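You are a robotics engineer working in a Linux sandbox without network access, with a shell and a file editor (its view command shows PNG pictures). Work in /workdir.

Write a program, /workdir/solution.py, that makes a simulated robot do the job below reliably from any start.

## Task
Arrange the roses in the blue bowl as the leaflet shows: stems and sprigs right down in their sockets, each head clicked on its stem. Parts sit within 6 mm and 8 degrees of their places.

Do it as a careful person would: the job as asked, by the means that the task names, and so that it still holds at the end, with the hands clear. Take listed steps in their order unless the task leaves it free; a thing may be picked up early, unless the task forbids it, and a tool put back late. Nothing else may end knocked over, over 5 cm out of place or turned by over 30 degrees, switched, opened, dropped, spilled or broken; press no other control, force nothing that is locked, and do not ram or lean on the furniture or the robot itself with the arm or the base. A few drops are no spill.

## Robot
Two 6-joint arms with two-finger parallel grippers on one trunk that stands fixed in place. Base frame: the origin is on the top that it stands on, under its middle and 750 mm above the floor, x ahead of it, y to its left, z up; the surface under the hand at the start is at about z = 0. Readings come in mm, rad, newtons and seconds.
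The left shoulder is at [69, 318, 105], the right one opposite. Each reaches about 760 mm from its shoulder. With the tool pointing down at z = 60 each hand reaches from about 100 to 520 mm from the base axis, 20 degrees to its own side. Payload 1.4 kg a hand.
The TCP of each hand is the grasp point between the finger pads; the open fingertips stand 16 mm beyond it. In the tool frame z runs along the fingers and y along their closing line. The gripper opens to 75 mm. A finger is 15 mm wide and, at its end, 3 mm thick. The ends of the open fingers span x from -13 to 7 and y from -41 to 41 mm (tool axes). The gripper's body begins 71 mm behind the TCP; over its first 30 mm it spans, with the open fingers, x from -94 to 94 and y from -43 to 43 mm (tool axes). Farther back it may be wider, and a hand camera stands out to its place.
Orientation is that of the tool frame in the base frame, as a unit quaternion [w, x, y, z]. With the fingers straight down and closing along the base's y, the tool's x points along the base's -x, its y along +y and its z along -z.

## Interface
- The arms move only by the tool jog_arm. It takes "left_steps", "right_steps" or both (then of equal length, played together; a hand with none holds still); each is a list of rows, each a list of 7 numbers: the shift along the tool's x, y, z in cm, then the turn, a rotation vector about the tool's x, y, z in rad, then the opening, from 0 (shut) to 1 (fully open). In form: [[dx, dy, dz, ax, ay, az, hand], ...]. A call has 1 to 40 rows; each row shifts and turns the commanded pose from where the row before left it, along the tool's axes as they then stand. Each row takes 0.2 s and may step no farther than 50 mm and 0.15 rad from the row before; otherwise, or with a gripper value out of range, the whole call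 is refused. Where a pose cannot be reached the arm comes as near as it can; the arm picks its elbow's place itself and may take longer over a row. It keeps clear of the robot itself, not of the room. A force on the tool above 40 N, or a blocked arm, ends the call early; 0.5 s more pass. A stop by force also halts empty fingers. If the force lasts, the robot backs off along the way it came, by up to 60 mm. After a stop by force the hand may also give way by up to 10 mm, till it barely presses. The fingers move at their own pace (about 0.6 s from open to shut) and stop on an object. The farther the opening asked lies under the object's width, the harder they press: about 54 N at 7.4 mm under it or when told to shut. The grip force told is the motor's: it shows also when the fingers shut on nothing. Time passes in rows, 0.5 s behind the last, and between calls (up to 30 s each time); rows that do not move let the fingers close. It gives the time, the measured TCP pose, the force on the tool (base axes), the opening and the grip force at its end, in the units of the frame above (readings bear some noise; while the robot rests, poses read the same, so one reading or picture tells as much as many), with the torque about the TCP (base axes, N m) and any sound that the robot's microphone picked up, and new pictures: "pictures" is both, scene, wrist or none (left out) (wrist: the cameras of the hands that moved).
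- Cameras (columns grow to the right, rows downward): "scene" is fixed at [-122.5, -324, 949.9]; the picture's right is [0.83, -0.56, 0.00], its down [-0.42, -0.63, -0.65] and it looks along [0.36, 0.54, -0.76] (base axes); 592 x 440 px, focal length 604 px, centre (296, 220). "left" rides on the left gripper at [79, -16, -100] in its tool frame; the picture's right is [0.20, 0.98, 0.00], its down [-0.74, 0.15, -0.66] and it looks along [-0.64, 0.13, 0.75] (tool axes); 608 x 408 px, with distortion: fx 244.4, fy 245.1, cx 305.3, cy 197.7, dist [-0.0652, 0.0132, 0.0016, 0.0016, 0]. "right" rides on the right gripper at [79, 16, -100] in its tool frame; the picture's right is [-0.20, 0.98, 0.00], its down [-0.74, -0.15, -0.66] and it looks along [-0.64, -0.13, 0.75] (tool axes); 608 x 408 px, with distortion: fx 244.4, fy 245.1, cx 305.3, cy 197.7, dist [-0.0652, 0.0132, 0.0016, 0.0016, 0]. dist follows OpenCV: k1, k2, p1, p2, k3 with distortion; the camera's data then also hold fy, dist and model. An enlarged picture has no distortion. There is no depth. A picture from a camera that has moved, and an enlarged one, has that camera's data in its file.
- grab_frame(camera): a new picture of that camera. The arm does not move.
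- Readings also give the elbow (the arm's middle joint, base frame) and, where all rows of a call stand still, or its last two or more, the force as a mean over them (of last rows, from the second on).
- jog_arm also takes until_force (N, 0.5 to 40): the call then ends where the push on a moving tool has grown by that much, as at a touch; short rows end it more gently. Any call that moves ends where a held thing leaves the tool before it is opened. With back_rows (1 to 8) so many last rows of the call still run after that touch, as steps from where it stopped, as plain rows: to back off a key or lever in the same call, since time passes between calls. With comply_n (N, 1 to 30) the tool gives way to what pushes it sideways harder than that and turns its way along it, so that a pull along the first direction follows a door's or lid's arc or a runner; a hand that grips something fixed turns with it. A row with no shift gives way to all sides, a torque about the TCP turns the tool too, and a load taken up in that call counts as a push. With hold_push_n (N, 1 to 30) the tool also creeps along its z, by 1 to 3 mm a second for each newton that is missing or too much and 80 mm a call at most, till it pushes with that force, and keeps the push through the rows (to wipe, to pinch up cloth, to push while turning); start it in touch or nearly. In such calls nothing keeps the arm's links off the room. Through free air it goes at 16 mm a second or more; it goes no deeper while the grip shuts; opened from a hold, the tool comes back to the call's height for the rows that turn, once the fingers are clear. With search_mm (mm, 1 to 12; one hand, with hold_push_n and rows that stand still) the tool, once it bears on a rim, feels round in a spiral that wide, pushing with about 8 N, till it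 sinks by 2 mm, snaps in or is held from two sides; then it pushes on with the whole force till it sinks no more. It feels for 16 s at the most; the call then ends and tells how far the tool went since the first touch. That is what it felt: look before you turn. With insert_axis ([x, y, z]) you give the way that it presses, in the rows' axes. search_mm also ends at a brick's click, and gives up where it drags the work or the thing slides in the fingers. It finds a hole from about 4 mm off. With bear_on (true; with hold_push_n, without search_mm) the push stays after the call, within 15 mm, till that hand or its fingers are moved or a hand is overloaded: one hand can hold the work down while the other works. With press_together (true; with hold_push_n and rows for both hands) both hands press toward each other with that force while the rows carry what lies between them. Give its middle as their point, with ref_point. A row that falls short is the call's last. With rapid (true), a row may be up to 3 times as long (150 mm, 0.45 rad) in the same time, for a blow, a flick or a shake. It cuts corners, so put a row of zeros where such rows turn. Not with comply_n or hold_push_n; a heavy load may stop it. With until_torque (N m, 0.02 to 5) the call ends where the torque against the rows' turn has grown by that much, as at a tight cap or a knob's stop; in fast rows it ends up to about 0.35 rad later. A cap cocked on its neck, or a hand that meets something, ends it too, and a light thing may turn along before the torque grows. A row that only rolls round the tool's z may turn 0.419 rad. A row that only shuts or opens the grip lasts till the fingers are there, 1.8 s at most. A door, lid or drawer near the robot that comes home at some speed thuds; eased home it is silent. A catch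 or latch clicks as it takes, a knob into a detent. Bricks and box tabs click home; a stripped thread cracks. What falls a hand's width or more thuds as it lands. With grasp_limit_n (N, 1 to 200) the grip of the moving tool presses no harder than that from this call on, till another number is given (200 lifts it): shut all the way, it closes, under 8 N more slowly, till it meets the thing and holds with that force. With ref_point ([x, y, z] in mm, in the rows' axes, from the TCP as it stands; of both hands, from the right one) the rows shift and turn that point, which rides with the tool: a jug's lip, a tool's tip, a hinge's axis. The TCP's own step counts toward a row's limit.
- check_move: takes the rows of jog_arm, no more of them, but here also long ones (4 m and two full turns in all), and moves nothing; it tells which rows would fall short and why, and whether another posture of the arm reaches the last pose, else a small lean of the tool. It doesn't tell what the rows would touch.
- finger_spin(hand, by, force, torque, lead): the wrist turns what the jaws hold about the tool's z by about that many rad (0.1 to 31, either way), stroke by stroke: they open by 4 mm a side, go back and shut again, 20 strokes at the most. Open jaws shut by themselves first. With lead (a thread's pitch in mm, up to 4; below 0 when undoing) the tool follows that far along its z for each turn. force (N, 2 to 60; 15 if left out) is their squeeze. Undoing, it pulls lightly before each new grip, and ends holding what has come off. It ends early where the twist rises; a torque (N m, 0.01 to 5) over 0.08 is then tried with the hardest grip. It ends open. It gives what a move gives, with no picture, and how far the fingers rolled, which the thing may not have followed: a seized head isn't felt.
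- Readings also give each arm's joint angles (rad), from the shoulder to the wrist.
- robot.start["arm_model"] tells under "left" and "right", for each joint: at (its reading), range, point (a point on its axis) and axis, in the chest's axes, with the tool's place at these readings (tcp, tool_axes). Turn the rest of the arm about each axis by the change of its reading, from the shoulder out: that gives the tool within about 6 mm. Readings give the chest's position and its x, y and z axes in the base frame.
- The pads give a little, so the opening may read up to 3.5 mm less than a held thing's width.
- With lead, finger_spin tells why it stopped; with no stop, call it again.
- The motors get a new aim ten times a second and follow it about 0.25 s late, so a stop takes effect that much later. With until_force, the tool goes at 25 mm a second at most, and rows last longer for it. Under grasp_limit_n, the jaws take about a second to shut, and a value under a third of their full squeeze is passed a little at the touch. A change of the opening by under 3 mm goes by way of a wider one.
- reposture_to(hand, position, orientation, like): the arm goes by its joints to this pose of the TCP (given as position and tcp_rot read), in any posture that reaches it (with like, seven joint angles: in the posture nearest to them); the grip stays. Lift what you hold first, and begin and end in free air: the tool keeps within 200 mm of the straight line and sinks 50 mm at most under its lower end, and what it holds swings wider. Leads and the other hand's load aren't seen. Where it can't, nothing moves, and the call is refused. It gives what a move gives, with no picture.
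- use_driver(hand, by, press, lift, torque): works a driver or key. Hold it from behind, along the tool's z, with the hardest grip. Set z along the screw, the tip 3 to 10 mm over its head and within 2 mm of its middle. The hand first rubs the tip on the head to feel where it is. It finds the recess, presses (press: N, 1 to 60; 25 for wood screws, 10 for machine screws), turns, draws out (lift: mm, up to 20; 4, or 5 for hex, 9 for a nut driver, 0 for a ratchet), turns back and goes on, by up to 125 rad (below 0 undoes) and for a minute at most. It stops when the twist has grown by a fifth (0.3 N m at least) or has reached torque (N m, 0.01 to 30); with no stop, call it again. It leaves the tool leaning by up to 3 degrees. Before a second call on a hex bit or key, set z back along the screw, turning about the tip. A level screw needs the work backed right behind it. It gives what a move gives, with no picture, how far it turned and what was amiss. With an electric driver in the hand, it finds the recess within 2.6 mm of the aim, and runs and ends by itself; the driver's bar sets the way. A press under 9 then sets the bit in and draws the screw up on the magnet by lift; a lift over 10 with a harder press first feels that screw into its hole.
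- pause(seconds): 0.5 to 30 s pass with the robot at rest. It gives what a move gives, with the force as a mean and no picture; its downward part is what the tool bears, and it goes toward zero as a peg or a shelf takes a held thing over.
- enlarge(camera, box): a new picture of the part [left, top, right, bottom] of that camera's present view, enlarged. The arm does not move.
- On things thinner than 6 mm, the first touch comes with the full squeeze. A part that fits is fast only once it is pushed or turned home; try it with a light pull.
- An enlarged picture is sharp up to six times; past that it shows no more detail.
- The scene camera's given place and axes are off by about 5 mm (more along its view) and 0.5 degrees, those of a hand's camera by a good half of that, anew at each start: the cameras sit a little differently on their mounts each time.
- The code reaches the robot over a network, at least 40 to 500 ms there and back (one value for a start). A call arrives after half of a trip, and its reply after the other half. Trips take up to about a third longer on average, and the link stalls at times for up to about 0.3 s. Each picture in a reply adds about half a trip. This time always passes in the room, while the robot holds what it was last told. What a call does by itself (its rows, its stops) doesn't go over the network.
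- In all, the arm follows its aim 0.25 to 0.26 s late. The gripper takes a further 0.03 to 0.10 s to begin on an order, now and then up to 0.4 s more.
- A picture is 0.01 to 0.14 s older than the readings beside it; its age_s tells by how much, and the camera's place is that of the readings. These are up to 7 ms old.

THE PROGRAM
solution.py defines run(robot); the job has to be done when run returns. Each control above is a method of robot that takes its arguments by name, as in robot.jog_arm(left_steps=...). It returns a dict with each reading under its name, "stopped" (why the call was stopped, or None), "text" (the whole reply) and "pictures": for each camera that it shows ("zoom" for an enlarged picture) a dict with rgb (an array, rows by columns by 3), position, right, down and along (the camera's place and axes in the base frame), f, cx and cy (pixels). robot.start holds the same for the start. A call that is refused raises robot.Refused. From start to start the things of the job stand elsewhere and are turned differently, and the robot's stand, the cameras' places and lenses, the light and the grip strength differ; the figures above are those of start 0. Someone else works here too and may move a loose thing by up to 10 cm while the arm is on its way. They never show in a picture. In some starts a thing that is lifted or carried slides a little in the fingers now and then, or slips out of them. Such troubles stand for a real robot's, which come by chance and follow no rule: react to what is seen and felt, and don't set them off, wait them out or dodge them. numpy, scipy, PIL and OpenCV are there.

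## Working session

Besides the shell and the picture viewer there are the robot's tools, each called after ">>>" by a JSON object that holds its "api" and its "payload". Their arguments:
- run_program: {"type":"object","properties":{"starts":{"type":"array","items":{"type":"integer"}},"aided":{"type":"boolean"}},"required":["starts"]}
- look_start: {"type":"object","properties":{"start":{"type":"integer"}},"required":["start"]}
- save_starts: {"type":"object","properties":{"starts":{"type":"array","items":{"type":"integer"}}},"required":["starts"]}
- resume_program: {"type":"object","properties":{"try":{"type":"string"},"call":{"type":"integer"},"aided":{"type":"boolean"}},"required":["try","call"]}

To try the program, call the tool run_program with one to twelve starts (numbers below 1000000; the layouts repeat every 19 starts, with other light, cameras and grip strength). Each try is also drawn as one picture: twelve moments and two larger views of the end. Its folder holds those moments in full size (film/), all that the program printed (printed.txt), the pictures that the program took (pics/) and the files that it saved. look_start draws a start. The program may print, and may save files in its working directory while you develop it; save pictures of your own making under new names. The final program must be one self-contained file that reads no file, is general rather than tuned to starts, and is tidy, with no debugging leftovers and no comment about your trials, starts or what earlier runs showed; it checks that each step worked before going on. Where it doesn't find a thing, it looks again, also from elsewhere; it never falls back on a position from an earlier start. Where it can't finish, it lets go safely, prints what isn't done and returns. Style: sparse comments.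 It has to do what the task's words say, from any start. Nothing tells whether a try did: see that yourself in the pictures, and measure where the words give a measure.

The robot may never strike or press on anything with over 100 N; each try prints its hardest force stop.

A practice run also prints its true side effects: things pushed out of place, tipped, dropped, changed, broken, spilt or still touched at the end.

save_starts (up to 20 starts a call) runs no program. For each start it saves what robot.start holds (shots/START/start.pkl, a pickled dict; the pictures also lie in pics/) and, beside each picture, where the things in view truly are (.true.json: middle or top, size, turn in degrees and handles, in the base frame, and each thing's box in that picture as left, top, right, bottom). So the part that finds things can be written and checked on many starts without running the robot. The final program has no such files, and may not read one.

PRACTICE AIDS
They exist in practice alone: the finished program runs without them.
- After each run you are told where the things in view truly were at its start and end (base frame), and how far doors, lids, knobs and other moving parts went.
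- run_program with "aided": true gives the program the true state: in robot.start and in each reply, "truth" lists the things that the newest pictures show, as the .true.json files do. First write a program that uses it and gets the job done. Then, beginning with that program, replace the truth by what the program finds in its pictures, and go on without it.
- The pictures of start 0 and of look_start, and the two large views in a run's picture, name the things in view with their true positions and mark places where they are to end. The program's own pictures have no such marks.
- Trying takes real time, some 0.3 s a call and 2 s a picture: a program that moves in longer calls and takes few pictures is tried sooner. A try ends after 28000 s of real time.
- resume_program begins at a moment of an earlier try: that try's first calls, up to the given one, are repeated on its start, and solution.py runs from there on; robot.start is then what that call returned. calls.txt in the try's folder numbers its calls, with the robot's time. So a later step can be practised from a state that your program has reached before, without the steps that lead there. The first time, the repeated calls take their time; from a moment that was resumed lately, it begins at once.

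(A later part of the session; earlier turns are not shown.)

```bash
cd /workdir && cat src/b_arm.py src/c_view.py
```

```text
# ---------------------------------------------------------------- arms

class Arm:
    """One arm. Joint angles count from the square posture; 'true' poses come from a calibration by its camera."""

    JOINTS = [0, 1, 3, 4, 5, 6]
    SQUARE = vec(0, 0, 90, 0, 90, 0) * DEG
    AXES = np.array([UP, EY, EY, EY, -UP, EX])
    # joint zeros, sag of the three pitch joints, shift and turn of the base, shift and turn of the camera
    SPREAD = np.r_[vec(1, 1.2, 1.5, 3, 2.5, 3.5, .6, .6, .3) * DEG, 8, 8, 4, vec(.4, .4, .8) * DEG, 2, 2, 2, [.35 * DEG] * 3]
    STIFFNESS = vec(80, 80, 80, 10, 10, 10) * 1e3  # N mm / rad
    WIGGLE = .012 * vec(1, 1, -1, 1, 1, 1)
    # a finger in slices, in the tool frame: z, least x, greatest x, half its thickness
    FINGER = ((13, -10, 4, 3), (7, -14, 3, 4), (-1, -21, 2, 5), (-11, -29, 1, 6.5), (-23, -38, -2, 9), (-38, -52, -5, 12), (-57, -85, -7, 14))

    def __init__(self, robot, name):
        self.robot, self.name = robot, name
        model = robot.start['arm_model'][name]
        at, limits, points, axes = (np.array(model[k], float)[self.JOINTS] for k in ('at', 'range', 'point', 'axis'))
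        chest = np.array(robot.start['chest position'])
        T, self.pivots, self.sign = np.eye(4), np.zeros((6, 3)), np.ones(6)
        for i in range(6):
            self.pivots[i] = apply(T, points[i] + chest)
            self.sign[i] = np.sign(T[:3, :3] @ axes[i] @ self.AXES[i])
            T = T @ screw(0, unit(axes[i]) * (self.SQUARE[i] - at[i]), points[i] + chest)
        self.tool = frame(np.array([-UP, EY, EX]).T, apply(T, model['tcp'] + chest))
        self.pivots[:, 1] = self.tool[1, 3] = self.pivots[0, 1]
        self.pivots[4:, 2] = self.pivots[3, 2]
        self.limits = np.sort((limits - self.SQUARE[:, None]) * self.sign[:, None], axis=1)
        self.limits[2, 0], self.limits[4] = -1.05, (-1.48, 1.48)  # short of a straight elbow and a locked wrist
        self.params, self.fixes = np.zeros(len(self.SPREAD)), []
        self.read(robot.start)
        self.mount = inverse(self.fk(self.q)) @ picture_pose(robot.start['pictures'][name])
        self.aim, self.opening, self.heard = self.q, 75., ''
        self.held = self.mate = self.way_out = None

    def read(self, reply):
        q = (np.array(reply[self.name + '_joint angles'])[self.JOINTS] - self.SQUARE) * self.sign
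        spots = self.fk(q + np.r_[np.zeros((1, 6)), 1e-5 * np.eye(6)])[:, :3, 3]
        self.q = q + np.linalg.pinv((spots[1:] - spots[0]).T / 1e-5) @ (reply[self.name + '_position'] - spots[0])
        self.width = reply[self.name + '_gripper_width']
        self.force = np.array(reply[self.name + '_wrist_force'])

    def links(self, q):
        T, out = np.eye(4), []
        for i, (axis, pivot) in enumerate(zip(self.AXES, self.pivots)):
            K = np.cross(np.eye(3), axis)
            a = q[..., i, None, None]
            R = np.eye(3) + np.sin(a) * K + (1 - np.cos(a)) * (K @ K)
            T = T @ frame(R, pivot - R @ pivot)
            out.append(T)
        return out

    def fk(self, q):
        return self.links(q)[-1] @ self.tool

    def ik(self, T):
        """Joint angles for tool poses; NaN where the arm is too short."""
        base, shoulder, elbow, wrist, cross = self.pivots[:5]
        D = T @ inverse(self.tool)
        w = D[..., :3, :3] @ cross + D[..., :3, 3] - base
        yaw = np.arctan2(w[..., 1], w[..., 0])
        R = rot(-np.multiply.outer(yaw, UP)) @ D[..., :3, :3]
        pitch = np.arctan2(-R[..., 2, 0], R[..., 0, 0])
        pitch = np.where(pitch < -2, pitch + 2 * np.pi, pitch)
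        x = np.hypot(w[..., 0], w[..., 1]) + base[0] - shoulder[0] - (cross - wrist)[0] * np.cos(pitch)
        z = w[..., 2] + base[2] - shoulder[2] + (cross - wrist)[0] * np.sin(pitch)
        upper, fore = norm(elbow - shoulder), norm(wrist - elbow)
        with np.errstate(invalid='ignore'):
            bend = np.arccos((x * x + z * z - upper ** 2 - fore ** 2) / (2 * upper * fore))
        lift = np.arctan2(x, z) - np.arctan2(fore * np.sin(bend), upper + fore * np.cos(bend))
        bend = bend - np.arctan2((wrist - elbow)[0], (wrist - elbow)[2])
        side = -np.arcsin(np.clip(R[..., 1, 0], -1, 1))
        return np.stack([yaw, lift, bend, pitch - lift - bend, side, np.arctan2(-R[..., 1, 2], R[..., 1, 1])], -1)

    def margin(self, q):
        """How far the joints are from their limits and the wrist from the base's axis, in rad."""
        room = np.minimum(q - self.limits[:, 0], self.limits[:, 1] - q).min(-1)
        slant, spans = np.cumsum(q[..., 1:4], -1), np.diff(self.pivots[1:5], axis=0)
        ahead = np.cos(slant) @ spans[:, 0] + np.sin(slant) @ spans[:, 2]
        return np.nan_to_num(np.minimum(room, (ahead + 5) / 250), nan=-1)

    def bent(self, q, p):
        slant = np.cumsum(q[..., 1:4], -1)
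        lever = np.stack([np.sin(slant[..., 0]), np.cos(slant[..., 1] - .24), np.cos(slant[..., 2])], -1)
        extra = np.zeros(np.broadcast_shapes(q.shape, p[..., :6].shape))
        extra[..., 1:4] = p[..., 6:9] * lever
        return q + p[..., :6] + extra

    def stand(self, p):
        R = rot(p[..., 12:15])
        return frame(R, self.pivots[0] - R @ self.pivots[0] + p[..., 9:12])

    def true_pose(self, q, p=None):
        p = self.params if p is None else p
        return self.stand(p) @ self.fk(self.bent(q, p))

    def true_mount(self, p=None):
        p = self.params if p is None else p
        return self.mount @ frame(rot(p[..., 18:21]), p[..., 15:18])

    def joints_for(self, T):
        goal = self.ik(inverse(self.stand(self.params)) @ T)
        q = goal - self.params[:6]
        for _ in range(2):
            q = q + goal - self.bent(q, self.params)
        return q

    @property
    def pose(self):
        return self.true_pose(self.q)

    @property
    def camera(self):
        return self.pose @ self.true_mount()

    @property
    def carried(self):
        return self.held.moved(self.pose)

    def shows(self, poses, point):
        """Whether a point lies well inside the camera's picture at these tool poses."""
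        c = (inverse(poses @ self.true_mount()) @ np.r_[point, 1])[..., :3]
        return (abs(c[..., 0]) < c[..., 2]) & (abs(c[..., 1]) < .73 * c[..., 2])

    def learn(self, camera, pivot, covariance):
        """Adds a measured camera pose (covariance of shift and turn about pivot) and fits the calibration anew."""
        self.fixes.append((self.q, camera, pivot, covariance + np.diag(vec(*[.35] * 3, *[.12 * DEG] * 3) ** 2)))
        del self.fixes[10:-30]
        self.calibrate()

    def calibrate(self):
        q, cameras, pivots, covariances = (np.array(x) for x in zip(*self.fixes))
        weights = np.linalg.inv(np.linalg.cholesky(covariances))
        n = len(self.SPREAD)
        for _ in range(3):
            p = self.params + np.r_[np.zeros((1, n)), 1e-3 * np.diag(self.SPREAD)]
            E = self.true_pose(q, p[:, None]) @ self.true_mount(p[:, None]) @ inverse(cameras)
            shift = (E[..., :3, :3] @ pivots[..., None])[..., 0] + E[..., :3, 3] - pivots
            r = (weights @ np.concatenate([shift, rotvec(E[..., :3, :3])], -1)[..., None])[..., 0]
            r = r / np.sqrt(1 + dot(r[0], r[0]) / 40)[:, None] ** (len(q) > 3)
            r = np.c_[r.reshape(n + 1, -1), p / self.SPREAD]
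            self.params = self.params - np.linalg.lstsq((r[1:] - r[0]).T / 1e-3, r[0], rcond=None)[0] * self.SPREAD

    def shape(self, opening):
        """Capsules round the links in the square posture: [(link, capsules)], the fingers first."""
        base, shoulder, elbow, wrist = self.pivots[:4]
        lens = self.mount[:3, 3] + vec(3, 0, -10)
        fingers = [capsule(vec(a, y, z), vec(b, y, z), r) for z, a, b, r in self.FINGER for y in vec(1, -1) * (opening / 2 + r)]
        hand = [capsule(vec(-80, y, -78), vec(-14, y, -78), 20) for y in (-22, 22)]
        hand += [capsule(vec(-44, 0, -105), vec(-44, 0, -170), 31), capsule(vec(-10, 0, -122), lens, 8), capsule(lens, lens, 19)]
        joint = [capsule(vec(-85, 0, -166), vec(-112, 0, -166), 35), capsule(vec(-44, 0, -205), vec(-44, 0, -240), 37)]
        stand = [capsule(base + vec(x, -85, -22), base + vec(x, 85, -22), 25) for x in (-18, 18)] + [capsule(base, base + 44 * UP, 58)]
        fingers, hand, joint = (moved_capsules(self.tool, np.array(c)) for c in (fingers, hand, joint))
        return [(5, fingers), (5, hand), (3, joint), (2, capsule(elbow + 30 * UP, wrist, 40)[None]),
                (1, capsule(shoulder, elbow, 42)[None]), (6, np.array(stand))]

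    def frames(self, q, true=True):
        p = self.params * true
        stand = self.stand(p)
        return [stand @ T for T in self.links(self.bent(q, p))] + [stand]

    def body(self, q=None, opening=None, true=True):
        frames = self.frames(self.q if q is None else q, true)
        return np.concatenate([moved_capsules(frames[i], c) for i, c in self.shape(self.width if opening is None else opening)])

    def rows(self, path):
        T = self.fk(np.array([self.aim, *path]))
        D = inverse(T[:-1]) @ T[1:]
        return {self.name + '_steps': np.c_[D[:, :3, 3] / 10, rotvec(D[:, :3, :3]), np.full(len(D), self.opening / 75)].tolist()}

    def play(self, path, **options):
        """Commands joint angles, one set a row."""
        for k in range(0, len(path), 40):
            chunk = path[k:k + 40]
            reply = self.robot.jog_arm(**self.rows(chunk), **options)
            self.read(reply)
            self.mate.read(reply)
            self.heard += ' ' + str(reply.get('heard', ''))
            self.aim = chunk[-1]
            if reply['stopped'] or 'out of reach' in reply['text']:
                self.aim = self.q
                raise Trouble('the %s arm was stopped: %s' % (self.name, reply['stopped'] or 'out of reach'))

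    def can_play(self, path):
        text = self.robot.check_move(**self.rows(path[:40]))['text']
        LOG('check', self.name, text[:300], self.aim, path[-1]) if 'every row is in reach' not in text else 0  #dev
        return 'fall short' not in text

    def between(self, a, b, pace=1.):
        T = self.fk(a + np.linspace(0, 1, 9)[:, None] * (b - a))
        D = inverse(T[:-1]) @ T[1:]
        size = max(norm(D[:, :3, 3], axis=1).max() / 45, norm(rotvec(D[:, :3, :3]), axis=1).max() / .135)
        n = int(8 * size / pace) + 1
        return list(a + np.arange(1, n + 1)[:, None] / n * (b - a))

    def straight(self, T, step):
        """Joint angles along a straight line from the commanded pose to T."""
        start = self.true_pose(self.aim)
        shift, turn = T[:3, 3] - start[:3, 3], rotvec(T[:3, :3] @ start[:3, :3].T)
        n = int(max(norm(shift) / step, norm(turn) / .08)) + 1
        u = np.arange(1, n + 1)[:, None] / n
        path = self.joints_for(frame(rot(turn * u) @ start[:3, :3], start[:3, 3] + shift * u))
        if self.margin(path).min() < 0:
            raise Trouble('the %s arm cannot reach along the way' % self.name)
        return list(path)

    def bearing(self, q, point, force):
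        """The command under which the soft arm, held up at q, presses with this force at this point."""
        T = self.true_pose(q + np.r_[np.zeros((1, 6)), 1e-5 * np.eye(6)])
        spots = apply(T @ inverse(T[0]), point[None])[:, 0]
        return q + (spots[1:] - spots[0]) / 1e-5 @ force / self.STIFFNESS

    def wiggle(self, q, size=1., rows=6):
        """Rows that shake the joints out of their friction, so that they come to rest on q."""
        return [q + size * self.WIGGLE * (-1) ** k * (1 - k / rows) for k in range(rows)] + [q]

    def follow(self, way):
        """Goes through way points in joint angles, as far as the robot finds them in reach."""
        path = [q for a, b in zip([self.aim] + way, way) for q in self.between(a, b, .6 if self.held else .8) + [b]]
        for k in range(0, len(path), 40):
            if not self.can_play(path[k:]):
                return False
            self.play(path[k:k + 40])
        return True

    def back_out(self):
        """Leaves a tight place by the straight way that it came."""
        goal, self.way_out = self.way_out, None
        if goal is not None:
            self.play(self.straight(self.true_pose(goal), 10))

    def shift(self, by, step=10):
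        self.play(self.straight(screw(by) @ self.true_pose(self.aim), step))

    def settle(self, T, tolerance=.9):
        """Goes straight to a pose and comes to rest on it."""
        for _ in range(2):
            self.play(self.straight(T, 12)[:-1] + self.wiggle(self.joints_for(T)))
            self.aim, miss = self.q, norm(self.pose[:3, 3] - T[:3, 3])
            if miss < tolerance:
                break
        LOG('settle', self.name, _, self.pose[:3, 3] - T[:3, 3]) if miss > 1.5 else 0  #dev
        if miss > 6:
            raise Trouble('something is in the way of the %s hand' % self.name)

    def approach(self, T, touch):
        """Goes straight to a pose in a tight place; with touch, down till the fingertips or the load bear lightly."""
        if not self.can_play(self.straight(T, 12)):
            raise Trouble('the %s arm cannot get there' % self.name)
        self.way_out = self.aim
        self.settle(screw(12 * touch * UP) @ T, 1.5)
        if touch:
            self.shift(-20 * UP, 4)
            self.play(self.straight(screw(-2 * UP) @ self.pose, 10))

    def grip(self, opening, **options):
        self.opening = float(np.clip(opening, 0, 75))
        self.play([self.aim], **options)


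# ---------------------------------------------------------------- pictures

def picture_pose(picture):
    R = Rotation.from_matrix(np.c_[picture['right'], picture['down'], picture['along']]).as_matrix()
    return frame(R, picture['position'])


class View:
    """An undistorted picture with its camera's true pose, and maps of the colours that matter."""

    def __init__(self, picture, pose, gains=1.):
        self.rgb, self.f, self.pose, self.gains = picture['rgb'], picture['f'], pose, gains
        self.centre = vec(picture['cx'], picture['cy']) - .5
        self.size = vec(*self.rgb.shape[1::-1])
        self.screens, self.bodies, self.clutter, self.arm = MAST, MAST, MAST[:0], None

    @property
    def eye(self):
        return self.pose[:3, 3]

    def pixel(self, points, pose=None):
        pose = self.pose if pose is None else pose
        c = (points - pose[:3, 3]) @ pose[:3, :3]
        return self.f * c[..., :2] / np.maximum(c[..., 2:], 1) + self.centre

    def scale(self, points):
        return self.f / np.maximum((points - self.eye) @ self.pose[:3, 2], 1)

    def ray(self, pixels):
        xy = (pixels - self.centre) / self.f
        return unit(xy @ self.pose[:3, :2].T + self.pose[:3, 2])

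    def on_level(self, pixels, z):
        d = self.ray(pixels)
        return self.eye + d * ((z - self.eye[2]) / d[..., 2])[..., None]

    def contains(self, pixels, border=2):
        return np.all((pixels > border) & (pixels < self.size - 1 - border), axis=-1)

    def sees(self, points):
< truncated lines 304-361 >
...ogyEx(self.light, cv2.MORPH_BLACKHAT, np.ones((19, 19), np.uint8))
        teal = cv2.dilate(cv2.blur(np.minimum(g, b) - r - abs(g - b) / 2, (5, 5)) / total, np.ones((9, 9), np.uint8))
        return np.clip(cv2.dilate(np.minimum(self.green, valley), np.ones((3, 3), np.uint8)) * 3 - .2 - 20 * np.maximum(teal - .025, 0), 0, 1)

    @cached_property
    def bloom(self):
        r, g, b, total = (cv2.GaussianBlur(plane, (0, 0), 1.5) for plane in self.planes)
        return np.clip(np.minimum((g - np.maximum(r, b)) / total / .012, self.grain / .1 - .5), 0, 1)

    @cached_property
    def grain(self):
        return cv2.GaussianBlur(abs(self.light - cv2.GaussianBlur(self.light, (0, 0), 2)), (0, 0), 2)

    @cached_property
    def pale(self):
        r, g, b, total = (cv2.GaussianBlur(plane, (0, 0), 1) for plane in self.planes)
        cool, leafy = (b - r) / total, (2 * g - r - b) / total
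        tests = [(.02 - cool) / .012, (cool + .075) / .025, (.05 - abs(leafy)) / .02, self.grain / .03 - .3]
        return np.clip(np.min(tests, axis=0), 0, 1)

    def edges(self, points, outward, tangents, maps, reach, least=.12):
        """Looks along each outline point's normal, reach mm either way, for the fall of its colour map."""
        at = self.pixel(points)
        n = unit((self.pixel(points + .1 * tangents) - at)[:, ::-1] * [1, -1])
        n *= np.sign(dot(n, self.pixel(points + .1 * outward) - at))[:, None]
        span = max(reach * np.median(self.scale(points)), 2)
        step = max(.5, span / 20)
        offsets = np.arange(-span - 3 * step, span + 3.1 * step, step)
        probes = at[:, None] + offsets[:, None] * n[:, None]
        profile = np.zeros(probes.shape[:2])
        for name in set(maps):
            profile[maps == name] = self.sample(getattr(self, name), probes[maps == name])
        blur = max(.8, span / 8) / step
        fall = -2.5 * blur * gaussian_filter1d(profile, blur, axis=1, order=1, mode='nearest')
        k = np.argmax((fall * np.exp(-.5 * (offsets / span) ** 2))[:, 1:-1], 1) + 1
        a, b, c = (fall[np.arange(len(k)), k + j] for j in (-1, 0, 1))
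        d = offsets[k] + step * np.clip((a - c) / (2 * np.minimum(a - 2 * b + c, -1e-9)), -1, 1)
        good = (b > least) & (abs(d) < span) & self.contains(at, span / 2 + 2)
        return at + n * d[:, None], n, good * np.clip(b / .4, 0, 1)


# ---------------------------------------------------------------- the bowl

Socket = namedtuple('Socket', 'colour line radius bore')
BOARD_Z, RIM_Z, RIM_OUT, RIM_IN = 8., 78.6, 62., 57.8
BOWL_MIDDLE = vec(0, 0, 85)


def bowl_sockets():
    """The sockets in the bowl's own frame; each line starts at the mouth and points out of it."""
    rings = (('red', 16.2, 96.8, 12, 6.08, 3.85, 0), ('white', 42., 93.8, 30, 6.45, 4.1, 60), ('green', 44.9, 93.8, 30, 5.15, 3.1, 0))
    return [Socket(colour, Line(out * spread + z * UP, out * np.sin(lean * DEG) + UP * np.cos(lean * DEG)), radius, bore)
            for colour, spread, z, lean, radius, bore, first in rings for out in heading((first + vec(0, 120, 240)) * DEG)]


SOCKETS = bowl_sockets()
TUBES = np.array([capsule(s.line.at(-2), s.line.at(-40), s.radius + .7) for s in SOCKETS])


def bowl_outline(eye):
    """The visible edges of the bowl, in its own frame: points, outward normals, tangents and colour maps."""
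    pieces = []

    def add(points, outward, tangents, colour, keep, tube=-1):
        n = len(points)
        pieces.append([np.broadcast_to(x, (n, 3))[keep] for x in (points, outward, tangents)]
                      + [np.full(n, x)[keep] for x in (colour, tube)])

    def over_rim(points):
        sight = unit(eye - points)
        return norm((points + sight * ((RIM_Z - points[:, 2:]) / sight[:, 2:]))[:, :2], axis=1)

    out = heading(np.arange(0, 360, 4) * DEG)
    along = np.cross(UP, out)
    sight = unit(eye - out * RIM_OUT - RIM_Z * UP)
    add(out * RIM_OUT + RIM_Z * UP, out, along, 'blue', dot(sight, out) < .45 * abs(sight[:, 2]))
    add(out * RIM_IN + RIM_Z * UP, -out, along, 'blue', (dot(sight, out) > 0) & (sight[:, 2] > .1))
    foot = out * 45.7 + 11.4 * UP
    add(foot, out, along, 'blue', (over_rim(foot) > RIM_OUT + 6) & (dot(eye - foot, out) > 0))
    ring = heading(np.arange(16) * np.pi / 8)[:, :2]
    for i, (colour, line, radius, bore) in enumerate(SOCKETS):
        out = ring @ normals(line.axis)
        along, sight = np.cross(line.axis, out), unit(eye - line.foot)
        top = sight @ line.axis
        add(line.foot + out * radius, out, along, colour, (out @ sight < 0) & (top > -.05), i)
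        add(line.foot + out * bore, -out, along, 'light', (out @ sight > 0) & (top > .4), i)
        toward = across(eye - line.foot, line.axis)
        k = min(radius / norm(toward), 1)
        for sign in (1, -1):
            side = sign * np.cross(line.axis, unit(toward)) * np.sqrt(1 - k * k) + unit(toward) * k
            points = line.at(-np.linspace(2, 23, 8)) + side * radius
            add(points, side, line.axis, colour, ((points[:, 2] > RIM_Z) | (over_rim(points) < RIM_IN - 1)) & (top < .95), i)
    points, outward, tangents, maps, tube = (np.concatenate(x) for x in zip(*pieces))
    keep = ~(screened(points, eye, TUBES) & (tube[:, None] != np.arange(9))).any(1)
    return points[keep], outward[keep], tangents[keep], maps[keep]


def placed_outline(view, bowl):
    points, outward, tangents, maps = bowl_outline(apply(inverse(bowl), view.eye))
    return apply(bowl, points), outward @ bowl[:3, :3].T, tangents @ bowl[:3, :3].T, maps


def match_bowl(view, bowl, reach):
    """The picture shift that lays the bowl's outline best on its colours, and its score."""
    points, outward, _, maps = placed_outline(view, bowl)
    scale = view.scale(apply(bowl, BOWL_MIDDLE))
    shrink = min(1, .8 / scale)
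    n = int(reach * scale * shrink) + 1
    score = np.zeros((2 * n + 1, 2 * n + 1), np.float32)
    for name, weight in (('red', 1), ('green', 1), ('blue', 1), ('white', .7)):
        image = np.pad(cv2.resize(getattr(view, name), None, fx=shrink, fy=shrink, interpolation=cv2.INTER_AREA), 2 * n, 'edge')
        image = cv2.GaussianBlur(image, (0, 0), .8)
        for sign in (1, -1):
            at = (view.pixel((points - 2 * sign * outward)[maps == name]) + .5) * shrink + n
            for x, y in np.clip(at, 0, vec(*image.shape[::-1]) - 2 * n - 1).astype(int):
                score += sign * weight * image[y:y + 2 * n + 1, x:x + 2 * n + 1]
    return score.max(), (vec(*np.unravel_index(score.argmax(), score.shape)[::-1]) - n) / shrink


def swing_to_bowl(view, bowl, reach):
    """Turns a roughly known camera till the bowl lies where the picture shows it."""
    middle, start, tries = apply(bowl, BOWL_MIDDLE), view.pose, []
    sight = unit(middle - view.eye)
    for roll in (-.09, -.045, 0, .045, .09):
        for nearer in (-12, 0, 12):
            view.pose = screw(sight * nearer, sight * roll, start[:3, 3]) @ start
            tries.append((*match_bowl(view, bowl, reach), view.pose))
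    _, shift, view.pose = max(tries, key=lambda t: t[0])
    at = view.pixel(middle)
    view.pose = screw(0, turn_onto(view.ray(at + shift), view.ray(at)), view.eye) @ view.pose


def blue_spots(view):
    """Places on the table that may be the bowl's middle, the bluest first."""
    x, y = np.meshgrid(np.arange(100, 620, 4.), np.arange(-450, 500, 4.))
    grid = np.stack([x, y, np.full(x.shape, 65.)], -1)
    pixels = view.pixel(grid)
    blue = (view.sample(view.blue, pixels) > .6) * view.contains(pixels).astype(np.float32)
    score = cv2.GaussianBlur(blue, (0, 0), 11)
    peaks = (score == maximum_filter(score, 15)) & (score > .04)
    return grid[peaks][np.argsort(-score[peaks])[:4]] + 20 * UP


def place_bowl(view, spot):
    """The upright pose near a spot in which the bowl best matches the view."""
    bowl = frame(p=spot * [1, 1, 0])
    for reach, turns in ((36, range(0, 120, 12)), (6, range(-8, 9, 2))):
        tries = [bowl @ frame(rot(UP * turn * DEG)) for turn in turns]
        (_, shift), bowl = max(((match_bowl(view, b, reach), b) for b in tries), key=lambda t: t[0][0])
        middle = apply(bowl, BOWL_MIDDLE)
        bowl = screw(view.on_level(view.pixel(middle) + shift, middle[2]) - middle) @ bowl
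    return bowl


def register(view, bowl, reaches=(2.5, 1.5, 1), spread=(3, 1.5)):
    """Moves the view's pose till the bowl's edges fit. Gives its covariance about the bowl's middle, or None."""
    middle, start = apply(bowl, BOWL_MIDDLE), view.pose
    prior = np.diag(np.repeat([spread[0], spread[1] * DEG], 3) ** -2.)
    x = np.zeros(6)
    for reach in reaches:
        outline = placed_outline(view, bowl)
        seen = view.sees(outline[0])
        if seen.sum() < 40:
            view.pose = start
            return None
        points, outward, tangents, maps = (a[seen] for a in outline)
        found, n, strength = view.edges(points, outward, tangents, maps, reach)
        scale = view.scale(points)
        for _ in range(3):
            r = np.array([dot(view.pixel(points, screw(y[:3], y[3:], middle) @ start) - found, n) / scale
                          for y in x + np.r_[np.zeros((1, 6)), 1e-4 * np.eye(6)]])
            J, r = (r[1:] - r[0]).T / 1e-4, r[0]
            w = strength / (1 + (r / (reach / 4)) ** 2) / .6 ** 2
            information = J.T @ (J * w[:, None]) + prior
            x = x - np.linalg.solve(information, J.T @ (w * r) + prior @ x)
        view.pose = screw(x[:3], x[3:], middle) @ start
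    fits = (strength > 0) & (abs(r) < np.maximum(.35, .8 / scale))
    if fits.mean() < .5 or fits.sum() < 40:
        view.pose = start
        return None
    return np.linalg.inv(information - .99 * prior)


def white_balance(view, bowl):
    """Gains that make the white sockets white."""
    lines = [s.line.moved(bowl) for s in SOCKETS if s.colour == 'white']
    pixels = view.pixel(np.concatenate([line.at(-np.arange(11.)) + 6 * unit(across(view.eye - line.foot, line.axis)) for line in lines]))
    colours = np.stack([view.sample(plane, pixels) for plane in view.planes[:3]], 1) / view.gains + 1
    return np.clip(1 / np.median(colours / colours.mean(1, keepdims=True), axis=0), .92, 1.08)


# ---------------------------------------------------------------- rods

def trace_rod(view, line, radius, span, reach, colour='green', swing=None):
    """Finds a rod near the line, between two distances along it.

    Gives a mark (distance along, side direction, offset that way, error) for each end of the stretch seen, or none.
    """
    s = np.linspace(*span, 25)
    points = line.at(s)
    side = unit(np.cross(line.axis, view.eye - line.foot))
    seen = view.sees(points)
    if seen.sum() < 6:
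        return []
    s, points = s[seen], points[seen]
    step = .25
    offsets = np.arange(-reach - radius - 2, reach + radius + 2.01, step)
    strip = view.sample(getattr(view, colour), view.pixel(points[:, None] + offsets[:, None] * side))
    blur = max(.35, .8 / np.median(view.scale(points))) / step
    slope = 2.5 * blur * gaussian_filter1d(strip, blur, axis=1, order=1, mode='nearest')
    k = int(round(radius / step))
    left, right = np.clip(slope[:, :-2 * k], -.2, .4), np.clip(-slope[:, 2 * k:], -.2, .4)
    ridge, middles = (left + right) / 2 + np.minimum(left, right) / 2, offsets[k:-k]
    ridge *= view.plain(points[:, None] + middles[:, None] * side)
    u = (s - s.mean()) / (s[-1] - s[0])
    swing = min(2 * reach, (swing or .2) * (s[-1] - s[0]))
    swings = np.arange(-swing, swing + .01, 2 * step)
    index = np.arange(len(middles))[:, None, None] + np.rint(swings[:, None] * u / step).astype(int)
    score = ridge[np.arange(len(s)), np.clip(index, 0, len(middles) - 1)].mean(2)
    liked = score * (1 - .3 * (middles[:, None] / reach) ** 2 - .15 * (swings / swing) ** 2)
    i, j = np.unravel_index(liked.argmax(), liked.shape)
    if score[i, j] < .15:
        return []
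    middle = points + np.outer(middles[i] + swings[j] * u, side)
    signs, u2 = np.repeat([1., -1.], len(s)), np.tile(u, 2)
    outward = np.outer(signs, side)
    skin = np.tile(middle, (2, 1)) + outward * radius
    found, n, strength = view.edges(skin, outward, line.axis, np.full(len(skin), colour), .9)
    at, strength = view.pixel(skin), strength * view.plain(skin)
    r = dot(found - at, n) / dot(view.pixel(skin + side) - at, n)
    J, x = np.c_[np.ones(len(r)), u2, signs], np.zeros(3)
    for _ in range(4):
        w = strength / (1 + ((r - J @ x) / .2) ** 2)
        x = np.linalg.solve(J.T @ (J * w[:, None]) + np.diag([.1, .05, 1]), J.T @ (w * r))
    if min(w[signs > 0].sum(), w[signs < 0].sum()) < .15 * len(s):
        return []
    return [(s[e], side, middles[i] + x[0] + (swings[j] + x[1]) * u[e], .15) for e in (0, -1)]


def bend_line(line, marks, pivot, spread, tilt, slide):
    """The likeliest line, given marks (distance along, direction, offset, error) and its spreads at the pivot; and its misfit."""
    u, v = normals(line.axis)
    rows, values = list(np.diag(1 / vec(spread, spread, tilt, tilt, slide))), [0] * 5
    for s, side, offset, error in marks:
        rows.append(np.r_[np.kron([1, s - pivot], [side @ u, side @ v]), side @ line.axis] / error)
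        values.append(offset / error)
    (a, b, c, d, e), misfit = np.linalg.lstsq(np.array(rows), np.array(values), rcond=None)[:2]
    axis = unit(line.axis + c * u + d * v)
    return Line(line.at(pivot + e) + a * u + b * v - pivot * axis, axis), misfit.sum()


def aligned(line, marks):
    """The line as one view's marks would have it."""
    return bend_line(line, marks, np.mean([m[0] for m in marks]), 10, .1, 1e-3)[0]


def end_mark(view, line, seen, s, way, reach, radius, colour='green', width=1., error=.4):
    """A mark for the end at s of the rod that shows along the line 'seen'; radius is that of a flat end."""
    sight = unit(line.at(s) - view.eye)
    overhang = way * radius * abs(sight @ line.axis) / norm(np.cross(sight, line.axis))
    t = rod_end(view, seen, s + overhang, way, reach, colour, width)
    if t is None:
        return []
    direction = unit(across(line.axis, sight))
    return [(s, direction, (seen.at(t - overhang) - line.at(s)) @ direction, error)]


def rod_end(view, line, s, way, reach, colour='green', width=1.):
    """Where, within reach of s, the rod ends in that way (+1 or -1) along the line; None if no end shows."""
    t = s + way * np.arange(-reach - 2, reach + 2.01, .25)
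    side = unit(np.cross(line.axis, view.eye - line.foot))
    points = line.at(t)
    if view.sees(points[::4]).mean() < .6:
        return None
    profile = view.sample(getattr(view, colour), view.pixel(points[:, None] + np.outer([-width, 0, width], side))).mean(1)
    fall = -7.5 * gaussian_filter1d(profile, 3, order=1, mode='nearest') * view.contains(view.pixel(points))
    k = np.argmax(fall * (1 - .4 * ((t - s) / (reach + 2)) ** 2))
    return t[k] if fall[k] > .15 and abs(t[k] - s) <= reach and view.plain(line.at(t[k] - 1.5 * way)) else None
```

```bash
cd /workdir && sed -n 38,108p src/c_view.py; cat src/d_plan.py
```

```text
    def contains(self, pixels, border=2):
        return np.all((pixels > border) & (pixels < self.size - 1 - border), axis=-1)

    def sees(self, points):
        return self.contains(self.pixel(points)) & ~screened(points, self.eye, self.screens).any(1)

    def plain(self, points):
        """Where no known green thing lies in the line of sight."""
        return np.isinf(hits(self.eye, unit(points - self.eye).reshape(-1, 3), self.clutter)).all(1).reshape(points.shape[:-1])

    def open_range(self, screens):
        """For each pixel, how far one sees before one of the screens comes."""
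        u, v = np.meshgrid(*(np.arange(2.5, n + 2.5, 6) for n in self.size))
        reach = hits(self.eye, self.ray(np.c_[u.ravel(), v.ravel()]), screens).min(1).reshape(u.shape)
        return np.float32(reach).repeat(6, 0).repeat(6, 1)

    def sample(self, image, pixels):
        return map_coordinates(image, [pixels[..., 1], pixels[..., 0]], order=1, mode='nearest')

    @cached_property
    def planes(self):
        r, g, b = cv2.split(cv2.GaussianBlur(self.rgb.astype(np.float32), (0, 0), .6) * np.float32(self.gains))
        return r, g, b, r + g + b + 30

    @cached_property
    def red(self):
        r, g, b, total = self.planes
        return np.clip((r - np.maximum(g, b)) / total * 4 - .3, 0, 1)

    @cached_property
    def green(self):
        r, g, b, total = self.planes
        return np.clip((g - np.maximum(r, b)) / total * 7, 0, 1)

    @cached_property
    def blue(self):
        r, g, b, total = self.planes
        return np.clip((b - r) / total * 5 - .2, 0, 1)

    @cached_property
    def white(self):
        r, g, b, total = self.planes
        return np.minimum(np.minimum(r, g), b) / 160

    @cached_property
    def light(self):
        return np.log(self.planes[3])

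    @cached_property
    def crimson(self):
        r, g, b, total = self.planes
        return np.clip((r - np.maximum(g, b)) / total * 8 - 1.7, 0, 1)

    @cached_property
    def wood(self):
        r, g, b, total = self.planes
        return np.clip(np.minimum(r - g, g - b) / total * 30 - .3, 0, 1)

    @cached_property
    def stalk(self):
        r, g, b, total = self.planes
        valley = cv2.morphologyEx(self.light, cv2.MORPH_BLACKHAT, np.ones((19, 19), np.uint8))
        teal = cv2.dilate(cv2.blur(np.minimum(g, b) - r - abs(g - b) / 2, (5, 5)) / total, np.ones((9, 9), np.uint8))
        return np.clip(cv2.dilate(np.minimum(self.green, valley), np.ones((3, 3), np.uint8)) * 3 - .2 - 20 * np.maximum(teal - .025, 0), 0, 1)

    @cached_property
    def bloom(self):
        r, g, b, total = (cv2.GaussianBlur(plane, (0, 0), 1.5) for plane in self.planes)
        return np.clip(np.minimum((g - np.maximum(r, b)) / total / .012, self.grain / .1 - .5), 0, 1)



# ---------------------------------------------------------------- parts and room to move

class Kind(namedtuple('Kind', 'name length radius grip width depth retreat shape')):
    """radius: of its green shaft; grip: where along it the fingers like to hold it, and its width there; depth: how far
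    it slides onto its seat; retreat: how far the hand then draws back; shape: capsules (from, to, radius)."""

    def girth(self, s):
        return self.width if s > self.grip - 18 else 2 * self.radius


STEM = Kind('stem', 122, 3, 95, 6, 28.6, 52, ((3, 119, 3),))
SPRIG = Kind('sprig', 120, 2.25, 106, 32, 28.6, 52, ((2, 95, 2.5), (104, 104, 16)))
RED = Kind('red head', 44, 5.5, 28, 49, 9, 38, ((5, 12, 6), (27, 27, 24)))
WHITE = RED._replace(name='white head')
HEADS = (RED, WHITE)
FOLDED, PARKED = vec(-.45, .25, 1.2, 0, 0), vec(0, -.15, 1.1, 0, 0)
LEVERS = vec(450, 450, 350, 240, 170, 110)
# spots in a hand camera's picture that its fingers leave free
AHEAD = [(-.25, -.35), (0, -.35), (.25, -.35)]
INNER = AHEAD + [(-.6, -.4), (.6, -.4), (0, -.13), (0, -.04), (0, .07)]
OUTER = list(product((-.93, .93), (-.5, -.15, .2, .55)))
BOARD = np.array([[-110, -190], [207, 175]])  # its corners, from the bowl's middle
MAST = np.array([capsule(vec(0, 0, 10), vec(0, 0, 60), 52), capsule(vec(0, 0, 90), vec(-190, 0, 630), 38)])


class Part:
    def __init__(self, kind, line, doubt=.06):
        self.kind, self.line, self.doubt = kind, line, doubt  # doubt: of its axis, in rad

    @property
    def upright(self):
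        return self.line.axis[2] > .75

    @property
    def spot(self):
        return self.line.at(self.kind.grip)

    @property
    def bottom(self):
        return min(self.line.at(s)[2] - r for a, b, r in self.kind.shape for s in (a, b))

    def capsules(self):
        return np.array([capsule(self.line.at(a), self.line.at(b), r) for a, b, r in self.kind.shape])

    def moved(self, T):
        return Part(self.kind, self.line.moved(T), self.doubt)

    def raised(self, s, height):
        """Its line when it is lifted at s; a rod stays down at its other end."""
        if self.kind in HEADS:
            return self.line.moved(screw(height * UP))
        end = self.line.at(self.kind.length * (s < self.kind.length / 2))
        return self.line.moved(screw(0, turn_onto(self.line.at(s) - end, self.line.at(s) + height * UP - end), end))


class Table(namedtuple('Table', 'centre box ceiling')):
    """centre: where the bowl stood at first; box: the surveyed part; ceiling: the height that unseen things may reach."""

    def on_board(self, points, margin=0):
        at = (points - self.centre)[..., :2]
        return np.all((at > BOARD[0] + margin) & (at < BOARD[1] - margin), axis=-1)

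    def gaps(self, points, sink=0):
        """Outside the box there may be low things, and the leaflet stands behind it."""
        x, y, z = np.moveaxis(points, -1, 0)
        (_, right), (far, left) = self.box
        above = z + sink - np.maximum(self.ceiling, BOARD_Z * self.on_board(points, -10))
        beside = np.maximum(np.minimum(y - right, left - y), z - 110)
        return np.minimum.reduce([above, beside, far + .42 * z - x])


class Room:
    """What an arm must keep clear of. With touch, its fingertips and its load may reach that far into the table."""

    def __init__(self, capsules, table, touch=0):
        self.capsules, self.guard, self.table, self.touch = np.concatenate([MAST, *capsules]), MAST, table, touch

    def add_arm(self, arm, q=None, opening=None):
        """The robot guards itself by the poses that it reads, so these count as well as the true ones."""
        self.capsules = np.r_[self.capsules, widened(arm.body(q, opening), 8)]
        self.guard = np.r_[self.guard, widened(arm.body(q, opening, False), 5)]

    def gaps(self, points, sink=0):
        return np.minimum(capsule_gaps(points, self.capsules).min(-1), self.table.gaps(points, sink))

    def clearance(self, arm, q, opening, held=None):
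        """The least gap for each set of joint angles; all but the fingers and the held part need 6 mm more."""
        frames, read, shape = arm.frames(q), arm.links(q), arm.shape(opening)
        groups = [(i, c, 6 * (k > 0), 5) for k, (i, c) in enumerate(shape[:4])]
        if held:
            groups.append((5, moved_capsules(arm.tool, held.capsules()), 0, np.inf))
        elbow = shape[4][1][:, 3:6]
        gaps = [capsule_gaps(apply(read[1], elbow)[:, 0], self.guard).min(-1) - 48]
        for link, capsules, spare, slim in groups:
            centres, radii = beads(capsules)
            guard = np.r_[self.guard, widened(shape[5][1], 6)]
            gap = self.gaps(apply(frames[link], centres), self.touch * (radii < slim))
            gap = np.minimum(gap, capsule_gaps(apply(read[link], centres), guard).min(-1))
            if link == 5:
                gap = np.minimum(gap, capsule_gaps(apply(inverse(read[1]) @ read[5], centres), shape[4][1])[..., 0])
            gaps.append((gap - radii - spare).min(1))
        return np.min(gaps, axis=0)

    def rate(self, arm, poses, shifts, opening, held=None):
        """How good each tool pose is, together with its shifted copies: above 0 is feasible."""
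        q = np.array([arm.joints_for(frame(p=shift) @ poses) for shift in shifts])
        score = np.minimum(arm.margin(q).min(0) * 100 - 4, 20)
        for joints in q:
            alive = score > 0
            if alive.any():
                score[alive] = np.minimum(score[alive], self.clearance(arm, joints[alive], opening, held))
        return score

    def route(self, arm, goal, random, slack=0):
        """Way points in joint angles from the arm's place to the goal, or None. Two trees grow toward each other."""
        opening, ends = max(arm.width, arm.opening), np.array([arm.q, goal])
        gaps, margin = self.clearance(arm, ends, opening, arm.held), min(arm.margin(ends).min() - .01, .1)
        if not gaps[1] > -slack:
            LOG('route ends', arm.name, gaps, goal)  #dev
            return None

        def advance(a, b, spare):
            n = int(norm((b - a) * LEVERS) / 14) + 1
            path = a + np.arange(1, n + 1)[:, None] / n * (b - a)
            wanted = np.minimum(spare, (gaps - 2.5 + norm((path[:, None] - ends) * LEVERS, axis=2) * spare / 250).min(1))
            for k in range(0, n, 12):
                free = (self.clearance(arm, path[k:k + 12], opening, arm.held) >= wanted[k:k + 12]) & (arm.margin(path[k:k + 12]) > margin)
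                if not free.all():
                    return (path[k + free.argmin() - 2] if k + free.argmin() > 1 else None), False
            return b, True

        def grow(tree, target, spare):
            way = min(tree, key=lambda w: norm((w[-1] - target) * LEVERS))
            q, arrived = advance(way[-1], target, spare)
            if q is not None:
                tree.append(way + [q])
            return q, arrived

        trees, lift = ([[ends[0]]], [[ends[1]]]), vec(0, -1, 0, 0, 0, 0)
        for k in range(600):
            spare, side = (18 if k < 300 else 8), k % 2
            target = ends[side] + lift * .12 * (k // 2)
            if k > 9:
                near = trees[side][random.integers(len(trees[side]))][-1]
                target = near + (random.normal(0, 1, 6) + lift * .7) * random.uniform(20, 130) / LEVERS
            target = np.clip(target, arm.limits[:, 0] + margin + .01, arm.limits[:, 1] - margin - .01)
            q, _ = grow(trees[side], target, spare)
            if q is not None and grow(trees[1 - side], q, spare)[1]:
                way, short = trees[0][-1] + trees[1][-1][-2::-1], []
                while len(way) > 1:
                    way = way[next((i for i in range(len(way) - 1, 1, -1) if advance(way[0], way[i], spare)[1]), 1):]
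                    short.append(way[0])
                LOG('route', arm.name, gaps, k, len(short)) if k > 9 else 0  #dev
                return short
        LOG('no route', arm.name, gaps, ends)  #dev
        return None


def hand_poses(line, s, tilt, count=24):
    """Tool poses all round a part, with the TCP at s and the fingers tilted from the way to its foot."""
    e = heading(np.arange(count) * 2 * np.pi / count)[:, :2] @ normals(line.axis)
    x = e * np.cos(tilt) - line.axis * np.sin(tilt)
    z = -e * np.sin(tilt) - line.axis * np.cos(tilt)
    return frame(np.stack([x, np.cross(z, x), z], -1), line.at(s))


def holding(held, line):
    """Tool poses all round a line that lay the held line on it."""
    turns = rot(np.outer(np.arange(36) * 10 * DEG, line.axis)) @ np.c_[(*normals(line.axis), line.axis)]
    return frame(turns, line.foot) @ inverse(frame(np.c_[(*normals(held.axis), held.axis)], held.foot))


def aimed_poses(arm, eyes, target, spots):
    """Tool poses, many for each place of the camera, that show the target at one of these spots of the picture."""
    sight, lens = unit(target - eyes), inverse(arm.true_mount())
    down = unit(across(UP, sight))
    turns = np.array([rot(UP * roll) @ rot(turn_onto(vec(*spot, 1), UP)) for roll in (-1.5, -1, -.6, -.2, .2, .6, 1, 1.5) for spot in spots])
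    R = np.stack([np.cross(down, sight), down, sight], -1)
    return frame(R[:, None] @ turns, eyes[:, None]) @ lens


def viewpoint(arm, target, room, quality, spots):
    """The joint angles from which the arm's camera has the best view of the target, and how good that is."""
    a, e, d = (g.ravel() for g in np.meshgrid(np.arange(0, 360, 10) * DEG, vec(-12, -3, 6, 15, 25, 37, 50, 62, 75) * DEG, [170, 230, 290, 350, 410]))
    eyes = target + (heading(a) * np.cos(e)[:, None] + np.outer(np.sin(e), UP)) * d[:, None]
    eyes = eyes[(room.gaps(eyes) > 35) & (norm(eyes - arm.pivots[1], axis=1) < 580)]
    worth = quality(eyes)
    order = np.argsort(-worth)
    best = (-np.inf, None)
    for k in range(0, len(order), 24):
        batch = order[k:k + 24]
        if worth[batch[0]] <= best[0] + .1:
            break
        q = arm.joints_for(aimed_poses(arm, eyes[batch], target, spots))
        score = worth[batch, None] + np.minimum(arm.margin(q) - .25, 0) - .04 * abs(q - arm.q).sum(-1)
        score = np.where(arm.margin(q) > .06, score, -np.inf)
        rows, columns = np.indices(score.shape)[0, :, :6].ravel(), np.argsort(-score, axis=1)[:, :6].ravel()
        alive = score[rows, columns] > best[0]
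        q, score = q[rows, columns][alive], score[rows, columns][alive]
        if len(q):
            folded = np.c_[q[:, :1], np.tile(FOLDED, (len(q), 1))]
            gap = np.min([room.clearance(arm, q + u * (folded - q), 75) + 80 * u for u in (0, .12, .3, .6)], axis=0)
            score = np.where(gap > 14, score + np.minimum(gap - 35, 0) / 40, -np.inf)
            if score.max() > best[0]:
                best = score.max(), q[score.argmax()]
    return best


def openness(eyes, points, blockers, greens):
    """For each eye, the share of the points that it sees, less a part for those with something green behind them."""
    count = len(eyes)
    eyes, points = (x.reshape(-1, 3) for x in np.broadcast_arrays(eyes[:, None], points))
    seen = ~screened(points, eyes, blockers).any(1)
    muddled = screened(points, 2 * points - eyes, greens).any(1)
    return (seen * (1 - .5 * muddled)).reshape(count, -1).mean(1)
```

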